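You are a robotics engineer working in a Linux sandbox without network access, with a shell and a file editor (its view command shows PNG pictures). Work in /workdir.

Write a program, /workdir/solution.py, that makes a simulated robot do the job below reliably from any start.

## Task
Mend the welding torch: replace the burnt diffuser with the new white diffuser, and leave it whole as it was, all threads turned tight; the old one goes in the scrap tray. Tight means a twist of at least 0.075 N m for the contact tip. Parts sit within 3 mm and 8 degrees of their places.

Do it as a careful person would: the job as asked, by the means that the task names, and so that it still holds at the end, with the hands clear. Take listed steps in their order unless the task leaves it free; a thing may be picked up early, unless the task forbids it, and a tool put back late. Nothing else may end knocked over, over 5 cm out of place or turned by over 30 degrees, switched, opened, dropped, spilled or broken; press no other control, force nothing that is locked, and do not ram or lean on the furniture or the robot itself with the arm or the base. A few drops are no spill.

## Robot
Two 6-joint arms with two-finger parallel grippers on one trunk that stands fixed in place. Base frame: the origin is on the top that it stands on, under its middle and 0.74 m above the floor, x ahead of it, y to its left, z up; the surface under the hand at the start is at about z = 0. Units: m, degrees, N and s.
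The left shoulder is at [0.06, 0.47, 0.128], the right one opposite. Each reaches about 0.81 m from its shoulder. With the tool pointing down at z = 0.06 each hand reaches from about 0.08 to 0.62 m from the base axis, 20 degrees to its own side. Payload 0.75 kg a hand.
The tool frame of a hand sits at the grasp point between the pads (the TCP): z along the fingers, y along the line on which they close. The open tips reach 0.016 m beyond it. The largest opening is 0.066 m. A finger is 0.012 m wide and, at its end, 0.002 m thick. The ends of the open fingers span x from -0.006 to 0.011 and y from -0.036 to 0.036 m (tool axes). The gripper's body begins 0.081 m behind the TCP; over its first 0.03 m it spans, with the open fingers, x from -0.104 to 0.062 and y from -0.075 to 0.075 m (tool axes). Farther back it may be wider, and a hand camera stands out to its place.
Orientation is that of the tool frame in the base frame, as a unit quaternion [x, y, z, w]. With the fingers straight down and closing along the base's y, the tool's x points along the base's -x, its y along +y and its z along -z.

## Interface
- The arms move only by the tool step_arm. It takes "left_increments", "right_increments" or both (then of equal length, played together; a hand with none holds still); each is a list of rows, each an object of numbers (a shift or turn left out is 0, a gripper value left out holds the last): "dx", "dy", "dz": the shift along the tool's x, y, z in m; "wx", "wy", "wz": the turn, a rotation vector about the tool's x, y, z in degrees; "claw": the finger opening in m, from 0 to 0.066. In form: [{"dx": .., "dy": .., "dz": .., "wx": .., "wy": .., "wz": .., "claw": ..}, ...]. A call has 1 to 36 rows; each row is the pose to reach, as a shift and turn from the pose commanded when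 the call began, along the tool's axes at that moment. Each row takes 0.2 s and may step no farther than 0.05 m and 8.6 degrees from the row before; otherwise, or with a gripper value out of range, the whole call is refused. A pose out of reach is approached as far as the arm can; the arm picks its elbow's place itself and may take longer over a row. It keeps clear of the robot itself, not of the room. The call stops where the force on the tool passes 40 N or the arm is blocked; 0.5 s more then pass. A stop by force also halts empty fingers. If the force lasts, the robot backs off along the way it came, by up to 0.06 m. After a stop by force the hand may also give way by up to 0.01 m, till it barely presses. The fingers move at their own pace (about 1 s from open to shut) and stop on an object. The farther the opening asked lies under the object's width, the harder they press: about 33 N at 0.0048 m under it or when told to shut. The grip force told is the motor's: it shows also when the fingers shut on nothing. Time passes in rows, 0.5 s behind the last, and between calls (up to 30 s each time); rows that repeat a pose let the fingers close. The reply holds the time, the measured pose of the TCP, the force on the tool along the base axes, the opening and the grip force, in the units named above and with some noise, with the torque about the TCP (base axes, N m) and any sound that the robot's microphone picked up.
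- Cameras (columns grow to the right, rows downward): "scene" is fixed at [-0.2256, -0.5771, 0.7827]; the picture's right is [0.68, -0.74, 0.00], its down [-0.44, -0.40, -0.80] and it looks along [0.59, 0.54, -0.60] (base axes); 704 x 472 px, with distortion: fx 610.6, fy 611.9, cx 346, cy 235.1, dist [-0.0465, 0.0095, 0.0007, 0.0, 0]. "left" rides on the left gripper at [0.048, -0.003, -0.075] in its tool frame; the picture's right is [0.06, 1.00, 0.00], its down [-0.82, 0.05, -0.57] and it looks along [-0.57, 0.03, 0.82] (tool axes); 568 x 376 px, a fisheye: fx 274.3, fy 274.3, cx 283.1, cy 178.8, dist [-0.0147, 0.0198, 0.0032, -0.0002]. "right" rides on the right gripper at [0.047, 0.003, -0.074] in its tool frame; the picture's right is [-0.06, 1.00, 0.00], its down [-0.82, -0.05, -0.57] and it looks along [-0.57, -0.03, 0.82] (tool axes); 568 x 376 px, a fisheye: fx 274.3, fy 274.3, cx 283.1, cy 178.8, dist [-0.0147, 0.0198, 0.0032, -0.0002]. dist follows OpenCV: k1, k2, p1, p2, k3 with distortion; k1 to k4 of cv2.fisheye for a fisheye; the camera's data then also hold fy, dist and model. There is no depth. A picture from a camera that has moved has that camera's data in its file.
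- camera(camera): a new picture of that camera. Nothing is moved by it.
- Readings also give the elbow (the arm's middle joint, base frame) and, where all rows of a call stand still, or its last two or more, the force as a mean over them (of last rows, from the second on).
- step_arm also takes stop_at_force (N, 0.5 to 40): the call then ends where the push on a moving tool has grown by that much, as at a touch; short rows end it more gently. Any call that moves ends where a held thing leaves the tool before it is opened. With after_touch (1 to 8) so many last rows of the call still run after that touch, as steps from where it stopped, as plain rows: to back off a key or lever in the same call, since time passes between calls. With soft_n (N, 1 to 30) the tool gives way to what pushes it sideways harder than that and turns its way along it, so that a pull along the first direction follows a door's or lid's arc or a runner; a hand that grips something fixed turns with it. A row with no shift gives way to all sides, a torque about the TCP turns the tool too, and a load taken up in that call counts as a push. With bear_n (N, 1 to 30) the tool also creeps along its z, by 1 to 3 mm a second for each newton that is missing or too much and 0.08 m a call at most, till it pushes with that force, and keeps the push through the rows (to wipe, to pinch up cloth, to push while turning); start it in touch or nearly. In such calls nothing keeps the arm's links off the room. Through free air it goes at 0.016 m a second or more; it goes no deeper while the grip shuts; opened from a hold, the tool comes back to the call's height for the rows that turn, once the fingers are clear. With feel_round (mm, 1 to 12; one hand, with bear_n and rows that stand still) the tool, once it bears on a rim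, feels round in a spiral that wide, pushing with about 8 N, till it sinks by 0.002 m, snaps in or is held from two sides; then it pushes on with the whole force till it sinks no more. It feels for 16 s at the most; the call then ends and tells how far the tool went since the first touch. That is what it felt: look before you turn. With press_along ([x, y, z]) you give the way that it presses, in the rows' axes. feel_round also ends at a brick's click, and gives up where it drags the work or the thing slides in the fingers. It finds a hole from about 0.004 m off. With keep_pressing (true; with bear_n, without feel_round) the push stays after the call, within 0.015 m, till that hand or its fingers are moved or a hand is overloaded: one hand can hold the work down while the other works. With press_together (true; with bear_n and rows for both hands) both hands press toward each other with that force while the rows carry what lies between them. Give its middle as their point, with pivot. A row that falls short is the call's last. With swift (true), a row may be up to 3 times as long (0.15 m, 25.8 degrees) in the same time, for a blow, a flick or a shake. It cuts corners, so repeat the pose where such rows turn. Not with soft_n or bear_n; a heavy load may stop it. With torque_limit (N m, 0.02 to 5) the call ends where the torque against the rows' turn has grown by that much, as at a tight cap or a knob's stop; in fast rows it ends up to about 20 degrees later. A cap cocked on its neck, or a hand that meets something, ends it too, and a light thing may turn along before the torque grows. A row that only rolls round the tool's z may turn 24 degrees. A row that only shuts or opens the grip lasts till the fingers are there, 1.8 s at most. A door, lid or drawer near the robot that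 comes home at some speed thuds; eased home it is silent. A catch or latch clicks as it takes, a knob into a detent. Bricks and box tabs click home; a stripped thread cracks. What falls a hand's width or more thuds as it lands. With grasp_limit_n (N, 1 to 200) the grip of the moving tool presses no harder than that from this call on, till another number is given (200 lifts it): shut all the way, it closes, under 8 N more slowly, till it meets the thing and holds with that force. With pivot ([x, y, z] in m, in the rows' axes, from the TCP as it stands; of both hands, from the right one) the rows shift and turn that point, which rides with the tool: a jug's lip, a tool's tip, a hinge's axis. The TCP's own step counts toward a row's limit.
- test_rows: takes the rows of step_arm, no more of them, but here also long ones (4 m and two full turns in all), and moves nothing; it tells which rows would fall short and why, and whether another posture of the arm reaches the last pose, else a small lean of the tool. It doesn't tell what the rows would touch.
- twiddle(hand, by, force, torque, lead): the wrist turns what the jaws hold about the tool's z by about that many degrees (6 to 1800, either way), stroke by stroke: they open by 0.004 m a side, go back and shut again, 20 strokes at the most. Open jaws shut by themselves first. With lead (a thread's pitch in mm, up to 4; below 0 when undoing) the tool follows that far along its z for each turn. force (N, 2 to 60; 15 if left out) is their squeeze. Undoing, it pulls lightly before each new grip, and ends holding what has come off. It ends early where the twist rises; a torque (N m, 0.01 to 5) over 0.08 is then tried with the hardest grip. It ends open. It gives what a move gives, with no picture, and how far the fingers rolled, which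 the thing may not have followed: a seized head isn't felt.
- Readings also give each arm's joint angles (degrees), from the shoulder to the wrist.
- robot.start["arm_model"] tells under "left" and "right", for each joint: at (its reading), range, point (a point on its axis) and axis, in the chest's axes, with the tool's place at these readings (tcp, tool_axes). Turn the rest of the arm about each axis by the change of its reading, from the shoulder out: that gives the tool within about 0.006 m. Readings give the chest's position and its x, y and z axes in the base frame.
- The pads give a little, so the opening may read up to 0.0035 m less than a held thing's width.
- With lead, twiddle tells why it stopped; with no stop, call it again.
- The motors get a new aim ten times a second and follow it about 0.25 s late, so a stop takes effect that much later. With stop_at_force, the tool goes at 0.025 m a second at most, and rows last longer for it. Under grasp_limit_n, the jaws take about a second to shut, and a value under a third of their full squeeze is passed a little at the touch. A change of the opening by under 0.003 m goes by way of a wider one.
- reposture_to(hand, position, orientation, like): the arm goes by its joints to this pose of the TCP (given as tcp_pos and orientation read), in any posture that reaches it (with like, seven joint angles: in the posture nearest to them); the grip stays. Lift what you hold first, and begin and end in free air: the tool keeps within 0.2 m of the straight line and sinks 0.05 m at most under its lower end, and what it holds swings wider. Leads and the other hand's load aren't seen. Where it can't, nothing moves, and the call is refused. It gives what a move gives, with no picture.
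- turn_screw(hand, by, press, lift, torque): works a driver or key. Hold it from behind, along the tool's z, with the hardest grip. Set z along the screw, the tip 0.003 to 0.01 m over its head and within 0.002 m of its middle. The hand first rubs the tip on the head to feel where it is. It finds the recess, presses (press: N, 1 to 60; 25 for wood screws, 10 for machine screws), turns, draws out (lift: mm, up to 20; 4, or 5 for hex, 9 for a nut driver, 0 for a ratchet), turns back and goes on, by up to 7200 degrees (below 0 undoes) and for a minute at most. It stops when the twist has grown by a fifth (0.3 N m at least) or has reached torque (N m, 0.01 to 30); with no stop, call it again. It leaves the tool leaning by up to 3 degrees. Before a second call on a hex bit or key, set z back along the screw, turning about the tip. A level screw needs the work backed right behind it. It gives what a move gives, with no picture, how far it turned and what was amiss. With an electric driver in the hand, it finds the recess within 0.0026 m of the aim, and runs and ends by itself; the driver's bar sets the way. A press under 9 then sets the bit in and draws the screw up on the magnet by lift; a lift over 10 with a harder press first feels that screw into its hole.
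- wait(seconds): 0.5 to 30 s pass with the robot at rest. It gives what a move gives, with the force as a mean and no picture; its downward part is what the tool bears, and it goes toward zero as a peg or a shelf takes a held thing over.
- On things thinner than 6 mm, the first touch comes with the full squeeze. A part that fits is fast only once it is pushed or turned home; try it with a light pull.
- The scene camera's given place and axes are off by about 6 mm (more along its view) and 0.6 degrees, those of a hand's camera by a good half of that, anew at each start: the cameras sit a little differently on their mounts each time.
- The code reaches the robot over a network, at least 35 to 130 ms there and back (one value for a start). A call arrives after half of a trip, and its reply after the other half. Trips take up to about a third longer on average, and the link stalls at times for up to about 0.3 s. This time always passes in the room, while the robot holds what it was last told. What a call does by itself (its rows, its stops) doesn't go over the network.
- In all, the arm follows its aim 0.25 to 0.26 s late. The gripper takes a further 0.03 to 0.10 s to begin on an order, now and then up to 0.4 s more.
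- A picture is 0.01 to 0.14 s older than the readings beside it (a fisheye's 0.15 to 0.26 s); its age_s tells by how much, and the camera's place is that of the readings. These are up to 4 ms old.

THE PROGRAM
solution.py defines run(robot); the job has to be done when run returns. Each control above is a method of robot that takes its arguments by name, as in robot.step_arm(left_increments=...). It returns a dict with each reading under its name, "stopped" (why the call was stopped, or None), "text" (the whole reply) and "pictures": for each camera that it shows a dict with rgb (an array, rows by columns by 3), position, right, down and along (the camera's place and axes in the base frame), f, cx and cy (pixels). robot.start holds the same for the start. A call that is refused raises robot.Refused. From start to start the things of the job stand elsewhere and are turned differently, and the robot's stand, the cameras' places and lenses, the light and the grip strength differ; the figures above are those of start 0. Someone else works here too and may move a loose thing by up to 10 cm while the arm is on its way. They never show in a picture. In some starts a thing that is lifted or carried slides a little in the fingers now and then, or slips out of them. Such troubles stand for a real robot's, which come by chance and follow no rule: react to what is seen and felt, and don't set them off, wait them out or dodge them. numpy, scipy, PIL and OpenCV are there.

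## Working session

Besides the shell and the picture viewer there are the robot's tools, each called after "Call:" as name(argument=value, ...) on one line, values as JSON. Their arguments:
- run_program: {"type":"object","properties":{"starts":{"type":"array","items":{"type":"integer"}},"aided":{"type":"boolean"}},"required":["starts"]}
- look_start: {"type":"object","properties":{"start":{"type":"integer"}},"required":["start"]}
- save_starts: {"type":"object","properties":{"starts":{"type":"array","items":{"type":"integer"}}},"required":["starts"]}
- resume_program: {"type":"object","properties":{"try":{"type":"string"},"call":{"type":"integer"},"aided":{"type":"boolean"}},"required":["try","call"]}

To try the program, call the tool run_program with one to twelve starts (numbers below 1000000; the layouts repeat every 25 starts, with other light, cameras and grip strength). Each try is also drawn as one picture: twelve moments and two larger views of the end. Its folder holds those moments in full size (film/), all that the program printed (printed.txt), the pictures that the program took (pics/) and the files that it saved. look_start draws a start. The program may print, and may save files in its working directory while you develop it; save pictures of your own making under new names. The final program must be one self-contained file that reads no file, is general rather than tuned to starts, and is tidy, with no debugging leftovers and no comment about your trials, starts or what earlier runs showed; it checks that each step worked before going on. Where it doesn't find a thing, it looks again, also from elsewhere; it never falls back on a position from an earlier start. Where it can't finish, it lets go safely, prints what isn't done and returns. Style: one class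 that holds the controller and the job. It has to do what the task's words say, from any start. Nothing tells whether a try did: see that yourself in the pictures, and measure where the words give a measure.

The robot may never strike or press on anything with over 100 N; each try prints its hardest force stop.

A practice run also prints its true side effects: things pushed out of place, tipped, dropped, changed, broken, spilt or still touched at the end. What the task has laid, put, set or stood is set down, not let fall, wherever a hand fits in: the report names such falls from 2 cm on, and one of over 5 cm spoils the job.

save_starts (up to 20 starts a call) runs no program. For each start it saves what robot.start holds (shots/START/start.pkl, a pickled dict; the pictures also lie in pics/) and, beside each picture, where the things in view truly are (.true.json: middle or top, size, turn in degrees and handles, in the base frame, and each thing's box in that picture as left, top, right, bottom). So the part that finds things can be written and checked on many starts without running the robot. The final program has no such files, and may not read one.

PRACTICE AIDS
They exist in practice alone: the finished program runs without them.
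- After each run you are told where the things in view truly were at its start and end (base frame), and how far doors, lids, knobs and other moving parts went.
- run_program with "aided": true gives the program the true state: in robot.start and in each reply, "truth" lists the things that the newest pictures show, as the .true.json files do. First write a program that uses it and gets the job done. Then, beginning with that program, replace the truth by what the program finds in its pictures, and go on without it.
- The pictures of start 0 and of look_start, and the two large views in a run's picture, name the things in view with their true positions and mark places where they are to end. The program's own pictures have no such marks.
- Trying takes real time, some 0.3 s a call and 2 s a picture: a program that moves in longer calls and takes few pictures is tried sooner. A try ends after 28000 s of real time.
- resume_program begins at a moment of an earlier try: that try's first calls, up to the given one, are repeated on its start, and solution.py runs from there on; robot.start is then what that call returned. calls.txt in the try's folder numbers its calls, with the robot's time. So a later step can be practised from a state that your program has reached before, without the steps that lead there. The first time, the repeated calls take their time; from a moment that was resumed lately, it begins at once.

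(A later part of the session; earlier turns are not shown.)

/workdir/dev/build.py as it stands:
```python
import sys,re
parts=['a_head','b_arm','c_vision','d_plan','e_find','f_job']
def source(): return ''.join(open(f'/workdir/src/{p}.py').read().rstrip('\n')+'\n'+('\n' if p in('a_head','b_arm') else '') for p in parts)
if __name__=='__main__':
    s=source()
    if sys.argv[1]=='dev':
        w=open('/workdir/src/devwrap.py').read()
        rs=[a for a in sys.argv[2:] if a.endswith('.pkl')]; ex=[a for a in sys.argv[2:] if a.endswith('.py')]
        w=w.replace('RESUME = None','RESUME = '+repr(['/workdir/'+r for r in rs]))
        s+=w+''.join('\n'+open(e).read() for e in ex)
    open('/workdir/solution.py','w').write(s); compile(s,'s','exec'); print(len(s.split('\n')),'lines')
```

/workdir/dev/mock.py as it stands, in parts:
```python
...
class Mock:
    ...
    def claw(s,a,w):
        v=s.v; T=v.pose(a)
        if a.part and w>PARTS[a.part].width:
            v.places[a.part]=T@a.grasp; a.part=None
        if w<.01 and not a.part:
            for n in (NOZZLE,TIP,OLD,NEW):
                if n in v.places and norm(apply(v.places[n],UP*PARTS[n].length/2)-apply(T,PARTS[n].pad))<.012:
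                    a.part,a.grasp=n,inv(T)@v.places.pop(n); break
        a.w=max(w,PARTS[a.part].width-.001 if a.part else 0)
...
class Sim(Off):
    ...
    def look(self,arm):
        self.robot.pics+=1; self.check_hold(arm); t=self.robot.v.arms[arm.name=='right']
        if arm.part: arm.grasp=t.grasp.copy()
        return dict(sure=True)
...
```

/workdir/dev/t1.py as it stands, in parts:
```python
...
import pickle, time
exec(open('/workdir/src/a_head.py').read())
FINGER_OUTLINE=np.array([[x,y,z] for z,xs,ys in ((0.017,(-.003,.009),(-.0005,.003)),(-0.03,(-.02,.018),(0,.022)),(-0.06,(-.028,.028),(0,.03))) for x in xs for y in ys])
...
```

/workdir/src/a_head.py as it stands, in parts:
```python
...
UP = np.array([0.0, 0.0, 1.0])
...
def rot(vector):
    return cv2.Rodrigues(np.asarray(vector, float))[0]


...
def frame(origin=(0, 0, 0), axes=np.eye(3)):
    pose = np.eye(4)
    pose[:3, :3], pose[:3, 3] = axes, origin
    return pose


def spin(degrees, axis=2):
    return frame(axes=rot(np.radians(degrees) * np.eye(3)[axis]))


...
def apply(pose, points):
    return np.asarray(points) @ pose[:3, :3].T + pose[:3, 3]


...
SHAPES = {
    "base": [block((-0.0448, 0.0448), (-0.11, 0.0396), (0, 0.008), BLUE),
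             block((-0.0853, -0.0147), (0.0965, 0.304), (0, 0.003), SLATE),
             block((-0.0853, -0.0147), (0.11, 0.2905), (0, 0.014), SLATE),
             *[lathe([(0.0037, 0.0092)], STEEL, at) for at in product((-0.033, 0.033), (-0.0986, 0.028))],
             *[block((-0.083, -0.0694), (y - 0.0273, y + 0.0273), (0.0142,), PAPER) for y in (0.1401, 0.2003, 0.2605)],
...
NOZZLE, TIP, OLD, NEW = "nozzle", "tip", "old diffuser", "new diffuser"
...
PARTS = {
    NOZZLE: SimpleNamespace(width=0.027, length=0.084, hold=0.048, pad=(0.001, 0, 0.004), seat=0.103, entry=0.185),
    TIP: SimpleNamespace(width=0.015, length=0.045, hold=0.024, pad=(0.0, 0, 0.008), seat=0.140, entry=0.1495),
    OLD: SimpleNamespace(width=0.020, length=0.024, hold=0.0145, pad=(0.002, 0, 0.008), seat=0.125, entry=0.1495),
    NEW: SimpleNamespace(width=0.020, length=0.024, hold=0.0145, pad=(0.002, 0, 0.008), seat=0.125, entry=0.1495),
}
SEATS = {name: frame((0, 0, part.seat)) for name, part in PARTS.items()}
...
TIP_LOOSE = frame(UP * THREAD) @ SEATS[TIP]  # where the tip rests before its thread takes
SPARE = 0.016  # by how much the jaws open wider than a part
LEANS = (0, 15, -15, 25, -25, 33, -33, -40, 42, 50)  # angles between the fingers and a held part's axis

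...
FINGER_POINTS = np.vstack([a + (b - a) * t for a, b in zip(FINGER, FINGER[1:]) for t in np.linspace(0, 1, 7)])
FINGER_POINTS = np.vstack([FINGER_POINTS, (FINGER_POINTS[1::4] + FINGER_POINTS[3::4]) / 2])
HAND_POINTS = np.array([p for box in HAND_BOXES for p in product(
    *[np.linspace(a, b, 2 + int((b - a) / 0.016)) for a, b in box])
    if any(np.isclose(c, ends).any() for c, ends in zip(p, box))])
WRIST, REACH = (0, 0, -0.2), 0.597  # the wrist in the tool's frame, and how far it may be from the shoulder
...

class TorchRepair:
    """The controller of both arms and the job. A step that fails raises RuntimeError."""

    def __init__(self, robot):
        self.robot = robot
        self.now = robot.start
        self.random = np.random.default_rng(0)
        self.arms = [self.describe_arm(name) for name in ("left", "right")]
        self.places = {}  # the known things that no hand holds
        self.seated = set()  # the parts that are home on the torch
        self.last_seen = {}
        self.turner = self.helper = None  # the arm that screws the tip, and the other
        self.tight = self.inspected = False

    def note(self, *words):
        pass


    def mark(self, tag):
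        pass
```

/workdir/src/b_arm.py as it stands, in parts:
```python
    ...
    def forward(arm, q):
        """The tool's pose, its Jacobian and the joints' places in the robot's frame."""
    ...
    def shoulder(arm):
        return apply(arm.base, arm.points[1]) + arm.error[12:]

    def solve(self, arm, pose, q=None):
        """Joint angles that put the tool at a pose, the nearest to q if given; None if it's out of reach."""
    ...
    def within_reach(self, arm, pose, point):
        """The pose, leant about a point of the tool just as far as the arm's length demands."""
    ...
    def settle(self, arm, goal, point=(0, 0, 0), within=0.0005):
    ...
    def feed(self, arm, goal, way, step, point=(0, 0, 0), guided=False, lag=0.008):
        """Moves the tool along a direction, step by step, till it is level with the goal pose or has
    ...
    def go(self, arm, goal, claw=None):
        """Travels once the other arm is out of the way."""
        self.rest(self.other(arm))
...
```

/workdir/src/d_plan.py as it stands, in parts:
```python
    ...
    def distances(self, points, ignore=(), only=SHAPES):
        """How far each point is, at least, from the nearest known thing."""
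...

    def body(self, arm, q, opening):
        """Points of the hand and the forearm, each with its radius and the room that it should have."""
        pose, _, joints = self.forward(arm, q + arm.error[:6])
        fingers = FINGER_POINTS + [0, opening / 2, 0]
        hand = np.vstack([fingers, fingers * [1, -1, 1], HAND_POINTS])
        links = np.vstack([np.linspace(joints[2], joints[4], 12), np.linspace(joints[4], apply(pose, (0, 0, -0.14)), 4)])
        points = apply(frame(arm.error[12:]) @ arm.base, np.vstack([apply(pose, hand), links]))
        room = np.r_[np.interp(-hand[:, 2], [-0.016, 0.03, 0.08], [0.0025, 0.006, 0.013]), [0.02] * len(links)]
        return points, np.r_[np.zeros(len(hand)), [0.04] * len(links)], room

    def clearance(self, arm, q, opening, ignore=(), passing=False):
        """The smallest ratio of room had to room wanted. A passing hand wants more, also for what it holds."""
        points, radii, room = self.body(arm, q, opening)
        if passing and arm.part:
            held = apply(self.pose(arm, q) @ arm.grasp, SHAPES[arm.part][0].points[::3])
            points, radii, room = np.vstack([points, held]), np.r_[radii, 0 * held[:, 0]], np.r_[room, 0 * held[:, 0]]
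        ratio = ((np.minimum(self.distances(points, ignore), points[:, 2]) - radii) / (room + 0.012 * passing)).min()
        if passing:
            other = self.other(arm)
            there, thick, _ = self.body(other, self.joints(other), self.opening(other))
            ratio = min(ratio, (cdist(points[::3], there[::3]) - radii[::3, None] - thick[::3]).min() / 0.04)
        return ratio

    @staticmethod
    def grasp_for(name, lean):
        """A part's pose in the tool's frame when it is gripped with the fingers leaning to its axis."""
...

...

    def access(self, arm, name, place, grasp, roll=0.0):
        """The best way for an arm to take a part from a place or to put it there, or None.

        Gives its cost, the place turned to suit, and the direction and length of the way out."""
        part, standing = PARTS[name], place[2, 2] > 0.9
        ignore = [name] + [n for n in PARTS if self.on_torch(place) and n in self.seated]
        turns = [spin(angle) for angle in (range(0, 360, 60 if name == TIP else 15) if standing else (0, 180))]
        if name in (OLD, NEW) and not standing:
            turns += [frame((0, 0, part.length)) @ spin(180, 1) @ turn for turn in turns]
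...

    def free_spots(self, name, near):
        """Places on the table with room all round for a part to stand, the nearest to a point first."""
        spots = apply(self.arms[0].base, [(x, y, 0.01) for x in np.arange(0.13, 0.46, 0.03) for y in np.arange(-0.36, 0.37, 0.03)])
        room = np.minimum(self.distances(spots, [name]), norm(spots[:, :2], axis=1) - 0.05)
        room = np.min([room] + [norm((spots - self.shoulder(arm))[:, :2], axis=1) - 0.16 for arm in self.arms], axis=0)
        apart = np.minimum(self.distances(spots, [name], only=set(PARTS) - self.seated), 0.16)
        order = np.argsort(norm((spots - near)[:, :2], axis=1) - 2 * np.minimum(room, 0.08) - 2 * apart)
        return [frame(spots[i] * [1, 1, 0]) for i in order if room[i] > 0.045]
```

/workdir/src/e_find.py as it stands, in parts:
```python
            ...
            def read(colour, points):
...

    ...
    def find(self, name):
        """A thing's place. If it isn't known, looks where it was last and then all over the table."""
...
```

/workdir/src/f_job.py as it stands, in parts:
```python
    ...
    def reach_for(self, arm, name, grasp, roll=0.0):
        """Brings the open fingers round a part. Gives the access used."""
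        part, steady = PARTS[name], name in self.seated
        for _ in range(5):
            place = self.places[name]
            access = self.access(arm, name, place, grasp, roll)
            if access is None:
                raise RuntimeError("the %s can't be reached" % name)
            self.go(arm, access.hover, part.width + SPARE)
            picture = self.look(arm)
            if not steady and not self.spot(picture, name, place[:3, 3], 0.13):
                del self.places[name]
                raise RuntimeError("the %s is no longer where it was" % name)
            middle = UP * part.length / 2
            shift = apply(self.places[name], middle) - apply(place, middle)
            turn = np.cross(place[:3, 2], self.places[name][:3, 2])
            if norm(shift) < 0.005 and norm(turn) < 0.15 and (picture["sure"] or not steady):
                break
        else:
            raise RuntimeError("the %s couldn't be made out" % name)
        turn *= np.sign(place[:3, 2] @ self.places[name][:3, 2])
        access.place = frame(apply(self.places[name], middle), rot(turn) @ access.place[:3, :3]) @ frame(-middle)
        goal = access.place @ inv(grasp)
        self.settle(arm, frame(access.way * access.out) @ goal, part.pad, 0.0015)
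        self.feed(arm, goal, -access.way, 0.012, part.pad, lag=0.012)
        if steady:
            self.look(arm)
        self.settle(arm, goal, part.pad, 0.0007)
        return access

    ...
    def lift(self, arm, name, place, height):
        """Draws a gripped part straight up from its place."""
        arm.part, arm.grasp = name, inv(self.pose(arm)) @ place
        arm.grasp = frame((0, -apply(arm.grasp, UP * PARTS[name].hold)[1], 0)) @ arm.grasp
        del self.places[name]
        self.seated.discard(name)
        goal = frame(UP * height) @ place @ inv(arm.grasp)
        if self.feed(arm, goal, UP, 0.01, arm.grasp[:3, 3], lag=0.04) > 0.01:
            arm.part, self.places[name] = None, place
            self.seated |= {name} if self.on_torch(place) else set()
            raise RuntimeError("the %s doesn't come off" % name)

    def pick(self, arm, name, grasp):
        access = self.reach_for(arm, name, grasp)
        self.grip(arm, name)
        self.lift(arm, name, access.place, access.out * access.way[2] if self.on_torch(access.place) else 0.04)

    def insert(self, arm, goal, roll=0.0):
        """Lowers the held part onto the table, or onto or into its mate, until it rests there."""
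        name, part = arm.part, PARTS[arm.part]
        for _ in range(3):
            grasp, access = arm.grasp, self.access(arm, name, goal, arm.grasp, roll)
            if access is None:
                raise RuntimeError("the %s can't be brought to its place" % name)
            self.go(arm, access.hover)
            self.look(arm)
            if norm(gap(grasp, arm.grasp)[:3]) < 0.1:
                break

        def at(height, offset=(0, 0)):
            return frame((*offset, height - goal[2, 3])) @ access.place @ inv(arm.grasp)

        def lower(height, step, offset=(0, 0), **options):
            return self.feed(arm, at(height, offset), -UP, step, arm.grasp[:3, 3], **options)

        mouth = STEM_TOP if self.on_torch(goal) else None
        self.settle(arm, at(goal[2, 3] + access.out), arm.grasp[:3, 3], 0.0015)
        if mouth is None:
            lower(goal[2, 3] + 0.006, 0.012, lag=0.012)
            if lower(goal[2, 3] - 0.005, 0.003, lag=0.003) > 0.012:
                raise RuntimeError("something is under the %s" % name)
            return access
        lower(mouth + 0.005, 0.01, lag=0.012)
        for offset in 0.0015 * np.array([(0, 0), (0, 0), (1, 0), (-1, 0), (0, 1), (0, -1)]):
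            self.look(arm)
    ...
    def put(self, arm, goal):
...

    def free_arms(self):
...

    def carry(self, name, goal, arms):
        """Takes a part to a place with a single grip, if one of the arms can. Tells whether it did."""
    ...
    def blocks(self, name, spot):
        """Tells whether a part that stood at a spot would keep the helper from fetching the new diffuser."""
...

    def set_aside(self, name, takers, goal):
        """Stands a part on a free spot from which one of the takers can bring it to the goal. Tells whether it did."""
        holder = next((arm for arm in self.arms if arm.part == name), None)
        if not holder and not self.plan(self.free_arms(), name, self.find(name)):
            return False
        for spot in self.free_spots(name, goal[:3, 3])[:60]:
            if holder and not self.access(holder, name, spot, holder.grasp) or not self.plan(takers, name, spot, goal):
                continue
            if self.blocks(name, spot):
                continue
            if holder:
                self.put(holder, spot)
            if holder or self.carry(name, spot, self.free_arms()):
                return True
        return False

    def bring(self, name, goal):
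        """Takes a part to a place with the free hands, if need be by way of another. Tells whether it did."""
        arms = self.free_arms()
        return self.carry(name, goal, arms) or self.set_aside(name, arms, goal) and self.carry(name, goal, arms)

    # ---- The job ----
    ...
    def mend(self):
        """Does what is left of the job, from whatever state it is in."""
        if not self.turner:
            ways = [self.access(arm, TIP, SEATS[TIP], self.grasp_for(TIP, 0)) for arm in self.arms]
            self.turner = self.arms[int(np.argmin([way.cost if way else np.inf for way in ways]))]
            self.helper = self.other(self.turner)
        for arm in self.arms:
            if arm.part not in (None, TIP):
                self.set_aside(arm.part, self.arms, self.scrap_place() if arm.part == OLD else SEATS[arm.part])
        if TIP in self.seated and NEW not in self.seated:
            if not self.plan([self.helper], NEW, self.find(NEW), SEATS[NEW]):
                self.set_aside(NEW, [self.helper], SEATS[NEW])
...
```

```bash
cd /workdir && python3 - <<'E'
p='src/d_plan.py'; s=open(p).read()
i=s.index("    def body("); j=s.index("    @staticmethod\n    def grasp_for")
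s=s[:i]+'''    def body(self, arm, q, opening):
        """Points of the hand and the forearm, each with its radius and the room that it should have."""
        pose, _, joints = self.forward(arm, q + arm.error[:6])
        hand, room = hand_points(opening)
        links = np.vstack([np.linspace(joints[2], joints[4], 12), np.linspace(joints[4], apply(pose, (0, 0, -0.14)), 4)])
        points = apply(frame(arm.error[12:]) @ arm.base, np.vstack([apply(pose, hand), links]))
        return points, np.r_[0 * room, [0.04] * len(links)], np.r_[room, [0.02] * len(links)]

    def clearance(self, arm, q, opening, ignore=(), passing=False):
        """The smallest ratio of room had to room wanted. A passing hand wants more, also for what it holds."""
        points, radii, room = self.body(arm, q, opening)
        if passing and arm.part:
            held = apply(self.pose(arm, q) @ arm.grasp, SHAPES[arm.part][0].points[::3])
            points, radii, room = np.vstack([points, held]), np.r_[radii, 0 * held[:, 0]], np.r_[room, 0 * held[:, 0]]
        ratio = ((np.minimum(self.distances(points, ignore), points[:, 2]) - radii) / (room + 0.012 * passing)).min()
        if passing:
            other = self.other(arm)
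            there, thick, _ = self.body(other, self.joints(other), self.opening(other))
            ratio = min(ratio, (cdist(points[::3], there[::3]) - radii[::3, None] - thick[::3]).min() / 0.04)
        return ratio

'''+s[j:]
i=s.index("    def access("); j=s.index("    def free_spots")
s=s[:i]+'''    def access(self, arm, name, place, grasp, taking, roll=0.0, budget=np.inf):
        """The cheapest way for an arm to take a part from a place or to put it there, or None.

        Gives the place turned to suit, the tool's pose there, its opening, and the joint angles at which it
        hovers over it. Where room is short, a loose part is taken off centre: the closing fingers draw it in."""
        part, standing, on_torch = PARTS[name], place[2, 2] > 0.9, self.on_torch(place)
        ignore = [name] + [n for n in self.seated if on_torch]
        turns = [spin(angle) for angle in (range(0, 360, 60 if name == TIP else 10) if standing else (0, 180))]
        if name in (OLD, NEW) and not standing:
            turns += [frame((0, 0, part.length)) @ spin(180, 1) @ turn for turn in turns]
        height = part.length - part.hold + 0.024 if standing else 0.035
        height = max(height, on_torch * (part.entry - place[2, 3] + 0.014))

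        def cramp(room):
            return 3 * max(0, 1.2 - room) if room > 0.4 else np.inf

        best = None
        for aside in (0, -0.008, 0.008, -0.016, 0.016) if taking and not on_torch else (0,):
            opening, options = part.width + SPARE + 2 * abs(aside), []
            hand, wanted = hand_points(opening)
            for turned in (place @ turn for turn in turns if 40 * abs(aside) < budget and opening < 0.066):
                pose = turned @ inv(grasp) @ frame((0, aside, 0))
                if pose[2, 2] < -0.5 and norm(apply(pose, WRIST) - self.shoulder(arm)) < REACH:
                    points = apply(pose, hand)
                    least = cramp((np.minimum(self.distances(points, ignore), points[:, 2]) / wanted).min())
                    q = self.solve(arm, pose) if 40 * abs(aside) + least < budget else None
                    if q is not None:
                        strain = 0.3 * abs(q[3]) + 0.05 * (q[5] - roll) ** 2 + max(0, 0.6 - q[2]) + max(0, 0.6 - q[4])
                        options.append((40 * abs(aside) + strain, least, turned, pose, q))
            for cost, least, turned, pose, q in sorted(options, key=lambda option: sum(option[:2])):
                if cost + least >= budget:
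                    break
                path = [frame(UP * z) @ pose for z in np.linspace(0, height, 4)]
                path = [self.solve(arm, self.within_reach(arm, p, part.pad) if name == TIP else p, q) for p in path]
                if all(q is not None for q in path):
                    cost += cramp(min(self.clearance(arm, q, opening, ignore) for q in path))
                    if cost < budget:
                        budget, best = cost, SimpleNamespace(
                            cost=cost, place=turned, pose=pose, opening=opening, height=height, hover=path[-1])
        return best

    def plan(self, arms, name, source=None, goal=None):
        """The arm and the grasp that best take a part from one place to another, or None."""
        best = SimpleNamespace(cost=np.inf)
        for lean, arm in product(LEANS, arms):
            cost, grasp = abs(lean) / 60, self.grasp_for(name, lean)
            for place in (place for place in (goal, source) if place is not None):
                access = cost < best.cost and self.access(arm, name, place, grasp, place is source, 0, best.cost - cost)
                cost += access.cost if access else np.inf
            if cost < best.cost:
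                best = SimpleNamespace(cost=cost, arm=arm, grasp=grasp, lean=lean)
        return best if best.cost < np.inf else None

'''+s[j:]
open(p,'w').write(s)

p='src/a_head.py'; s=open(p).read()
s=s.replace("SPARE = 0.016 ","SPARE = 0.013 ").replace("LEANS = (0, 15, -15, 25, -25, 33, -33, -40, 42, 50)","LEANS = (0, 15, -15, 25, -25, 33, -33, -38, 42, -42, 50, 57)")
s=s.replace('''

class TorchRepair:''','''

def hand_points(opening):
    """Points on the hand's surface, and the room that each should have."""
    fingers = FINGER_POINTS + [0, opening / 2, 0]
    points = np.vstack([fingers, fingers * [1, -1, 1], HAND_POINTS])
    return points, np.interp(-points[:, 2], [-0.016, 0.03, 0.08], [0.0025, 0.006, 0.013])


class TorchRepair:''')
open(p,'w').write(s)

p='src/f_job.py'; s=open(p).read()
s=s.replace("access = self.access(arm, name, place, grasp, roll)","access = self.access(arm, name, place, grasp, True, roll)")
s=s.replace("self.go(arm, access.hover, part.width + SPARE)","self.go(arm, access.hover, access.opening)")
s=s.replace('''        access.place = frame(apply(self.places[name], middle), rot(turn) @ access.place[:3, :3]) @ frame(-middle)
        goal = access.place @ inv(grasp)
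        self.settle(arm, frame(access.way * access.out) @ goal, part.pad, 0.0015)
        self.feed(arm, goal, -access.way, 0.012, part.pad, lag=0.012)
        if steady:
            self.look(arm)
        self.settle(arm, goal, part.pad, 0.0007)
''','''        change = frame(apply(self.places[name], middle), rot(turn)) @ frame(-apply(place, middle))
        access.place, access.pose = change @ access.place, change @ access.pose
        self.settle(arm, frame(UP * access.height) @ access.pose, part.pad, 0.0015)
        self.feed(arm, access.pose, -UP, 0.012, part.pad, lag=0.012)
        if steady:
            self.look(arm)
        self.settle(arm, access.pose, part.pad, 0.0007)
''')
s=s.replace("access.out * access.way[2] if","access.height if")
s=s.replace("self.access(arm, name, goal, arm.grasp, roll)","self.access(arm, name, goal, arm.grasp, False, roll)")
s=s.replace("goal[2, 3] + access.out","goal[2, 3] + access.height")
s=s.replace("self.access(holder, name, spot, holder.grasp)","self.access(holder, name, spot, holder.grasp, False)")
s=s.replace("self.access(arm, TIP, SEATS[TIP], self.grasp_for(TIP, 0))","self.access(arm, TIP, SEATS[TIP], self.grasp_for(TIP, 0), True)")
s=s.replace('''        arm.grasp = frame((0, -apply(arm.grasp, UP * PARTS[name].hold)[1], 0)) @ arm.grasp
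        del self.places[name]
        self.seated.discard(name)
        goal = frame(UP * height) @ place @ inv(arm.grasp)
''','''        arm.grasp = frame((0, -apply(arm.grasp, UP * PARTS[name].hold)[1], 0)) @ arm.grasp
        del self.places[name]
        self.seated.discard(name)
        goal = frame(UP * height) @ (place @ inv(arm.grasp) if self.on_torch(place) else self.pose(arm))
''')
open(p,'w').write(s)
s=open('dev/mock.py').read()
s=s.replace('''apply(T,PARTS[n].pad))<.012:
                    a.part,a.grasp=n,inv(T)@v.places.pop(n); break''','''apply(T,PARTS[n].pad))<.02:
                    a.part,a.grasp=n,inv(T)@v.places.pop(n); a.grasp=frame((0,-apply(a.grasp,UP*PARTS[n].hold)[1],0))@a.grasp; break''')
open('dev/mock.py','w').write(s)
E
export OMP_NUM_THREADS=1; (timeout 250 python3 dev/mock.py 0 14 16 9 5 4 > /tmp/m1.txt 2>&1 &) ; timeout 250 python3 dev/mock.py 3 2 21 10 12; cat /tmp/m1.txt
```

```text
3 exit sim 239s calls 186 pics 23 cpu 10 worst 1.03 (147, 'right', array([-0.041, -0.008,  0.048])) 
    carry nozzle left 15 0.26 [-170.  100.    0.]
    carry old diffuser right 25 0.68 [ -50. -240.    4.]
    carry new diffuser right -33 1.1 [  0.   0. 125.]
2 exit sim 278s calls 222 pics 26 cpu 14 worst -3.43 (154, 'right', array([ 0.009, -0.02 ,  0.082])) 
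    carry nozzle left 0 0.05 [-150.    0.    0.]
    carry old diffuser right 42 1.15 [ -50. -240.    4.]
    carry new diffuser right -38 3.97 [  0.   0. 125.]
    trouble no clear way for the right arm
    trouble no clear way for the right arm
    carry new diffuser right 42 1.11 [  0.   0. 125.]
21 exit sim 237s calls 188 pics 23 cpu 8 worst 1.16 (165, 'right', array([ 0.   , -0.005,  0.146])) 
    carry nozzle left 0 0.04 [-120.  -40.    0.]
    carry old diffuser right 25 0.71 [ -50. -240.    4.]
    carry new diffuser right 50 1.4 [  0.   0. 125.]
10 exit sim 253s calls 209 pics 26 cpu 9 worst 1.69 (180, 'right', array([-0.   , -0.   ,  0.163])) 
    carry new diffuser left 0 0.01 [-130.   10.    0.]
    carry nozzle left 0 0.01 [ 50. 100.   0.]
    carry old diffuser right 15 0.31 [ -50. -240.    4.]
    carry new diffuser right 15 0.26 [  0.   0. 125.]
12 exit sim 257s calls 208 pics 26 cpu 9 worst 1.24 (185, 'right', array([-0.002, -0.003,  0.147])) 
    carry new diffuser left 0 0.02 [-140.  -10.    0.]
    carry nozzle left 0 0.02 [ 70. 110.   0.]
    carry old diffuser right 33 0.94 [ -50. -240.    4.]
    carry new diffuser right 33 0.72 [  0.   0. 125.]
0 exit sim 261s calls 210 pics 26 cpu 14 worst 0.73 (18, 'left', array([ 0.049, -0.039,  0.041])) 
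    carry new diffuser left 15 2.46 [-120.  -30.    0.]
    carry nozzle left 0 0.01 [60. 90.  0.]
    carry old diffuser right 42 1.14 [ -50. -240.    4.]
    carry new diffuser right 42 1.03 [  0.   0. 125.]
14 exit sim 233s calls 187 pics 23 cpu 8 worst -1.57 (147, 'right', array([-0.011, -0.096,  0.041])) 
    carry nozzle left 0 0.06 [-130.   20.    0.]
    carry old diffuser right 25 0.74 [ -50. -240.    4.]
    carry new diffuser right 25 0.87 [  0.   0. 125.]
16 exit sim 244s calls 188 pics 23 cpu 8 worst -1.04 (95, 'right', array([0.003, 0.006, 0.031])) 
    carry nozzle left 15 0.26 [-120.  -30.    0.]
    carry old diffuser left 50 1.94 [ -50. -240.    4.]
    carry new diffuser left 0 0.04 [  0.   0. 125.]
9 exit sim 237s calls 187 pics 23 cpu 9 worst -0.92 (94, 'left', array([ 0.005, -0.008,  0.031])) 
    carry nozzle left 15 0.26 [-120.  -30.    0.]
    carry old diffuser right 0 0.02 [ -50. -240.    4.]
    carry new diffuser right 33 0.67 [  0.   0. 125.]
5 exit sim 235s calls 185 pics 23 cpu 9 worst 0.99 (133, 'left', array([-0.172, -0.215,  0.021])) 
    carry nozzle right 15 0.26 [-140.  -10.    0.]
    carry old diffuser left 57 2.52 [-170. -220.    0.]
    carry new diffuser left 25 0.63 [  0.   0. 125.]
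```

```bash
cd /workdir && python3 - <<'E'
p='src/d_plan.py'; s=open(p).read()
i=s.index("    def clearance("); j=s.index("        ratio = ((np.minimum")
s=s[:i]+'''    def clearance(self, arm, q, opening, ignore=(), passing=False, load=None):
        """The smallest ratio of room had to room wanted. A passing hand wants more, also for what it holds."""
        points, radii, room = self.body(arm, q, opening)
        name, grasp = load or (passing and arm.part, arm.grasp)
        if name:
            held = apply(self.pose(arm, q) @ grasp, SHAPES[name][0].points[::2])
            points, radii = np.vstack([points, held]), np.r_[radii, np.zeros(len(held))]
            room = np.r_[room, np.full(len(held), 0.002)]
'''+s[j:]
s=s.replace('''                    cost += cramp(min(self.clearance(arm, q, opening, ignore) for q in path))
''','''                    rooms = [self.clearance(arm, q, opening, ignore) for q in path]
                    rooms += [self.clearance(arm, q, part.width, ignore, load=(name, grasp)) for q in path[1:] if aside]
                    cost += cramp(min(rooms))
''')
open(p,'w').write(s)
p='src/f_job.py'; s=open(p).read()
i=s.index("    def set_aside("); j=s.index("    def bring(")
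s=s[:i]+'''    def set_aside(self, name, takers, goal):
        """Stands a part on a free spot from which one of the takers can bring it to the goal. Tells whether it did."""
        holder = next((arm for arm in self.arms if arm.part == name), None)
        source = self.pose(holder) if holder else self.find(name)
        if not holder and not self.plan(self.free_arms(), name, source):
            return False
        options = []
        for spot in self.free_spots(name, (source[:3, 3] + goal[:3, 3]) / 2)[:60]:
            there = (self.access(holder, name, spot, holder.grasp, False) if holder
                     else self.plan(self.free_arms(), name, source, spot))
            back = there and not self.blocks(name, spot) and self.plan(takers, name, spot, goal)
            if back:
                options.append((there.cost + back.cost + 0.05 * len(options), spot))
                if len(options) > 2 * min(cost for cost, _ in options):
                    break
        if not options:
            return False
        spot = min(options, key=lambda option: option[0])[1]
        return self.put(holder, spot) or True if holder else self.carry(name, spot, self.free_arms())

'''+s[j:]
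open(p,'w').write(s)
E
export OMP_NUM_THREADS=1; (timeout 250 python3 dev/mock.py 0 14 2 5 4 > /tmp/m1.txt 2>&1 &) ; timeout 250 python3 dev/mock.py -v 9 | sed -n '/MARK unscrew/,$p' | cut -c1-150 | grep -v "^[0-9]*  *feed \[3\. *[-0]" | head -70; sleep 45; cat /tmp/m1.txt
```

```text
0 exit sim 262s calls 210 pics 26 cpu 29 worst 0.73 (18, 'left', array([ 0.049, -0.039,  0.041])) 
    carry new diffuser left 15 2.46 [-120.  -30.    0.]
    carry nozzle left 0 0.01 [60. 90.  0.]
    carry old diffuser right 42 1.14 [ -50. -240.    4.]
    carry new diffuser right 42 1.03 [  0.   0. 125.]
14 exit sim 232s calls 187 pics 23 cpu 9 worst 0.85 (145, 'right', array([-0.003, -0.099,  0.031])) 
    carry nozzle left 0 0.06 [-130.   20.    0.]
    carry old diffuser right 25 0.74 [ -50. -240.    4.]
    carry new diffuser right 25 1.79 [  0.   0. 125.]
```

```bash
cd /workdir && export OMP_NUM_THREADS=1; timeout 250 python3 dev/mock.py -v 9 | cut -c1-150 | awk '$1>44 && $1<100' | head -70; cat /tmp/m1.txt | tail -n +10
```

```text
46    feed [15. 15. 45.  0.] [ 0.2 -0.2] [-0.4, 0.0, -0.1]
47    feed [15.  15.1 29.9  0. ] [ 0.1 -0.3] [-0.4, 0.0, -0.1]
48    feed [15.  15.1 14.9  0. ] [ 0.1 -0.3] [-0.4, 0.0, -0.1]
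49    feed [14.9 14.9 -0.1  0. ] [ 0.1 -0.3] [-0.4, 0.0, -0.1]
49 travel left 0 1 0.69 [  63.   40.   33.   -1.  104. -117.]
50    settle [-0.  0.  0.] [-0. -0. -0.]
51    feed [12.  11.9 33.1  0. ] [ 0.1 -0.1] [-0.4, 0.0, -0.1]
52    feed [12.  11.8 21.3  0. ] [ 0. -0.] [-0.4, 0.0, -0.1]
53    feed [12.  12.5  8.8  0. ] [ 0.6 -1.1] [-0.4, 0.0, -0.1]
54    feed [ 8.8  8.8 -0.   0. ] [ 0.  -0.1] [-0.4, 0.0, -0.1]
54    settle [-0.11 -0.06  0.01] [ 0.05 -0.1   0.01]
55 grip tip 0.013999999999999999
58    feed [ 3. -0.  5.  3.] [-0.3  0.5] [-0.4, 0.0, -0.1]
59    feed [ 3. -0.  5.  6.] [ 0.  -0.1] [-0.4, 0.0, -0.1]
63    settle [ 0.82  0.45 -0.01] [ 0.68 -1.59 -8.99]
64    settle [ 0.08  0.05 -0.01] [-0.09 -0.15  0.06]
65 grip tip 0.013999999999999999
68    feed [3. 0. 5. 3.] [ 0. -0.] [-0.4, 0.0, -0.1]
69    feed [3. 0. 5. 6.] [ 0.1 -0.2] [-0.4, 0.0, -0.1]
73    settle [ 0.17  0.1  -0.01] [-0.26  0.18  0.06]
74 grip tip 0.013999999999999999
77    feed [ 3. -0.  5.  3.] [ 0. -0.] [-0.4, 0.0, -0.1]
78    feed [ 3. -0.  5.  6.] [ 0.1 -0.2] [-0.4, 0.0, -0.1]
82    settle [ 0.21  0.12 -0.01] [-0.35  0.34  0.06]
83 grip tip 0.013999999999999999
86    feed [ 3. -0.  5.  3.] [ 0. -0.] [-0.4, 0.0, -0.1]
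87    feed [ 3. -0.  5.  6.] [ 0.2 -0.3] [-0.4, 0.0, -0.1]
91    settle [ 0.24  0.14 -0.01] [-0.54  0.71  1.16]
92 grip tip 0.013999999999999999
95    feed [   3.  -144.2  149.2  219.3] [-3.8  7.2] [-0.4, 0.0, -0.1]
99    settle [-0.9  -0.47 -0.01] [-0.9   1.35 14.  ]
```

```bash
cd /workdir && cat /tmp/m1.txt | tail -n +10; python3 dev/build.py dev dev/e9.py; ps aux | grep -c mock.py
```

```text
1342 lines
3
```

Call:
run_program(starts=[13,9,12,3,7,4], aided=true)

```text
start 13: the program ran to its end; ended at 509 s after 440 calls; force stops 0; side effects: torch tip is still touched; picture: runs/013_start13/film.png
truly, at the start (base frame, m): white diffuser middle [0.349, 0.047, 0.012], turned -129.0 degrees; contact tip middle [0.26, 0.0, 0.163], turned -90.0 degrees; gas nozzle middle [0.26, 0.0, 0.145], turned -90.0 degrees; torch scrap top [0.21, -0.24, 0.004], turned -90.0 degrees; scrap tray middle [0.21, -0.24, 0.015], turned -90.0 degrees; torch leaflet middle [0.506, 0.097, 0.133], turned -90.0 degrees
truly, at the end (base frame, m): white diffuser middle [0.26, 0.0, 0.137], turned -95.0 degrees; contact tip middle [0.26, 0.0, 0.163], turned 139.0 degrees; gas nozzle middle [0.14, -0.024, 0.042], turned -83.0 degrees; burnt diffuser middle [0.213, -0.245, 0.016], turned -116.0 degrees; torch scrap top [0.21, -0.24, 0.004], turned -90.0 degrees; torch leaflet middle [0.506, 0.097, 0.133], turned -90.0 degrees; scrap tray middle [0.21, -0.24, 0.015], turned -90.0 degrees
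Traceback (most recent call last):
  File "solution.py", line 1305, in run
    dev.go_on() if dev.places else dev.run()
                                   ~~~~~~~^^
  File "solution.py", line 1202, in run
    self.keep_on()
    ~~~~~~~~~~~~^^
  File "solution.py", line 1207, in keep_on
    return self.mend()
           ~~~~~~~~~^^
  File "solution.py", line 1181, in mend
    self.screw_in(self.turner)
    ~~~~~~~~~~~~~^^^^^^^^^^^^^
  File "solution.py", line 1340, in screw_in
    raise SystemExit
SystemExit

start 9: the program ran to its end; ended at 660 s after 659 calls; force stops 0; side effects: torch tip is still touched; picture: runs/013_start9/film.png
truly, at the start (base frame, m): white diffuser middle [0.33, 0.161, 0.012], turned -126.0 degrees; contact tip middle [0.31, 0.0, 0.163], turned -90.0 degrees; gas nozzle middle [0.31, 0.0, 0.145], turned -90.0 degrees; torch scrap top [0.26, -0.24, 0.004], turned -90.0 degrees; scrap tray middle [0.26, -0.24, 0.015], turned -90.0 degrees; torch leaflet middle [0.488, -0.003, 0.133], turned -95.0 degrees
truly, at the end (base frame, m): white diffuser middle [0.31, 0.0, 0.137], turned -87.0 degrees; contact tip middle [0.31, 0.0, 0.163], turned 148.0 degrees; gas nozzle middle [0.184, -0.036, 0.042], turned -109.0 degrees; burnt diffuser middle [0.271, -0.244, 0.016], turned 164.0 degrees; torch scrap top [0.26, -0.24, 0.004], turned -90.0 degrees; torch leaflet middle [0.488, -0.003, 0.133], turned -95.0 degrees; scrap tray middle [0.26, -0.24, 0.015], turned -90.0 degrees
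Traceback (most recent call last):
  File "solution.py", line 1305, in run
    dev.go_on() if dev.places else dev.run()
                                   ~~~~~~~^^
  File "solution.py", line 1202, in run
    self.keep_on()
    ~~~~~~~~~~~~^^
  File "solution.py", line 1207, in keep_on
    return self.mend()
           ~~~~~~~~~^^
  File "solution.py", line 1181, in mend
    self.screw_in(self.turner)
    ~~~~~~~~~~~~~^^^^^^^^^^^^^
  File "solution.py", line 1340, in screw_in
    raise SystemExit
SystemExit

start 12: the program ran to its end; ended at 186 s after 166 calls; force stops 0; side effects: torch nozzle is still touched; picture: runs/013_start12/film.png
truly, at the start (base frame, m): white diffuser middle [0.438, 0.155, 0.012], turned -164.0 degrees; gas nozzle middle [0.36, 0.1, 0.145], turned -90.0 degrees; torch scrap top [0.31, -0.14, 0.004], turned -90.0 degrees; torch leaflet middle [0.635, 0.038, 0.133], turned -95.0 degrees
truly, at the end (base frame, m): white diffuser middle [0.477, 0.111, 0.012], turned 143.0 degrees; contact tip middle [0.36, 0.1, 0.163], turned -90.0 degrees; gas nozzle middle [0.239, 0.073, 0.105], turned -104.0 degrees; burnt diffuser middle [0.36, 0.1, 0.137], turned -90.0 degrees; torch scrap top [0.31, -0.14, 0.004], turned -90.0 degrees; scrap tray middle [0.31, -0.14, 0.015], turned -90.0 degrees; torch leaflet middle [0.635, 0.038, 0.133], turned -95.0 degrees

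start 3: the program ran to its end; ended at 449 s after 366 calls; force stops 0; side effects: torch tip is still touched; picture: runs/013_start3/film.png
truly, at the start (base frame, m): white diffuser middle [0.325, 0.04, 0.02], turned -46.0 degrees; contact tip middle [0.36, 0.05, 0.163], turned -90.0 degrees; gas nozzle middle [0.36, 0.05, 0.145], turned -90.0 degrees; torch scrap top [0.31, -0.19, 0.004], turned -90.0 degrees; scrap tray middle [0.31, -0.19, 0.015], turned -90.0 degrees; torch leaflet middle [0.529, 0.002, 0.133], turned -79.0 degrees
truly, at the end (base frame, m): white diffuser middle [0.361, 0.051, 0.137], turned 91.0 degrees; contact tip middle [0.36, 0.05, 0.162], turned 47.0 degrees; gas nozzle middle [0.192, 0.157, 0.042], turned -113.0 degrees; burnt diffuser middle [0.31, -0.187, 0.016], turned -109.0 degrees; torch scrap top [0.31, -0.19, 0.004], turned -90.0 degrees; torch leaflet middle [0.529, 0.002, 0.133], turned -79.0 degrees; scrap tray middle [0.31, -0.19, 0.015], turned -90.0 degrees
Traceback (most recent call last):
  File "solution.py", line 1305, in run
    dev.go_on() if dev.places else dev.run()
                                   ~~~~~~~^^
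  File "solution.py", line 1202, in run
    self.keep_on()
    ~~~~~~~~~~~~^^
  File "solution.py", line 1207, in keep_on
    return self.mend()
           ~~~~~~~~~^^
  File "solution.py", line 1181, in mend
    self.screw_in(self.turner)
    ~~~~~~~~~~~~~^^^^^^^^^^^^^
  File "solution.py", line 1340, in screw_in
    raise SystemExit
SystemExit

start 7: the program ran to its end; ended at 160 s after 65 calls; force stops 0; side effects: none; picture: runs/013_start7/film.png
truly, at the start (base frame, m): white diffuser middle [0.283, 0.08, 0.012], turned 94.0 degrees; contact tip middle [0.26, 0.0, 0.163], turned -90.0 degrees; gas nozzle middle [0.26, 0.0, 0.145], turned -90.0 degrees; torch scrap top [0.21, -0.24, 0.004], turned -90.0 degrees; torch leaflet middle [0.48, -0.098, 0.133], turned -97.0 degrees; scrap tray middle [0.21, -0.24, 0.015], turned -90.0 degrees
truly, at the end (base frame, m): white diffuser middle [0.283, 0.08, 0.012], turned 94.0 degrees; contact tip middle [0.26, 0.0, 0.163], turned -90.0 degrees; gas nozzle middle [0.26, 0.0, 0.145], turned -90.0 degrees; torch scrap top [0.21, -0.24, 0.004], turned -90.0 degrees; torch leaflet middle [0.48, -0.098, 0.133], turned -97.0 degrees
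Traceback (most recent call last):
  File "solution.py", line 1305, in run
    dev.go_on() if dev.places else dev.run()
                                   ~~~~~~~^^
  File "solution.py", line 1200, in run
    self.survey()
    ~~~~~~~~~~~^^
  File "solution.py", line 958, in survey
    raise RuntimeError("the %s hand didn't find the torch" % arm.name)
RuntimeError: the right hand didn't find the torch

start 4: the program ran to its end; ended at 66 s after 28 calls; force stops 0; side effects: none; picture: runs/013_start4/film.png
truly, at the start (base frame, m): white diffuser middle [0.352, 0.163, 0.009], turned -169.0 degrees; gas nozzle middle [0.36, 0.1, 0.145], turned -90.0 degrees; torch scrap top [0.31, -0.14, 0.004], turned -90.0 degrees; torch leaflet middle [0.587, 0.128, 0.133], turned -94.0 degrees
truly, at the end (base frame, m): white diffuser middle [0.352, 0.163, 0.009], turned -169.0 degrees; contact tip middle [0.36, 0.1, 0.163], turned -90.0 degrees; gas nozzle middle [0.36, 0.1, 0.145], turned -90.0 degrees; torch scrap top [0.31, -0.14, 0.004], turned -90.0 degrees; scrap tray middle [0.31, -0.14, 0.015], turned -90.0 degrees; torch leaflet middle [0.587, 0.128, 0.133], turned -94.0 degrees
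```

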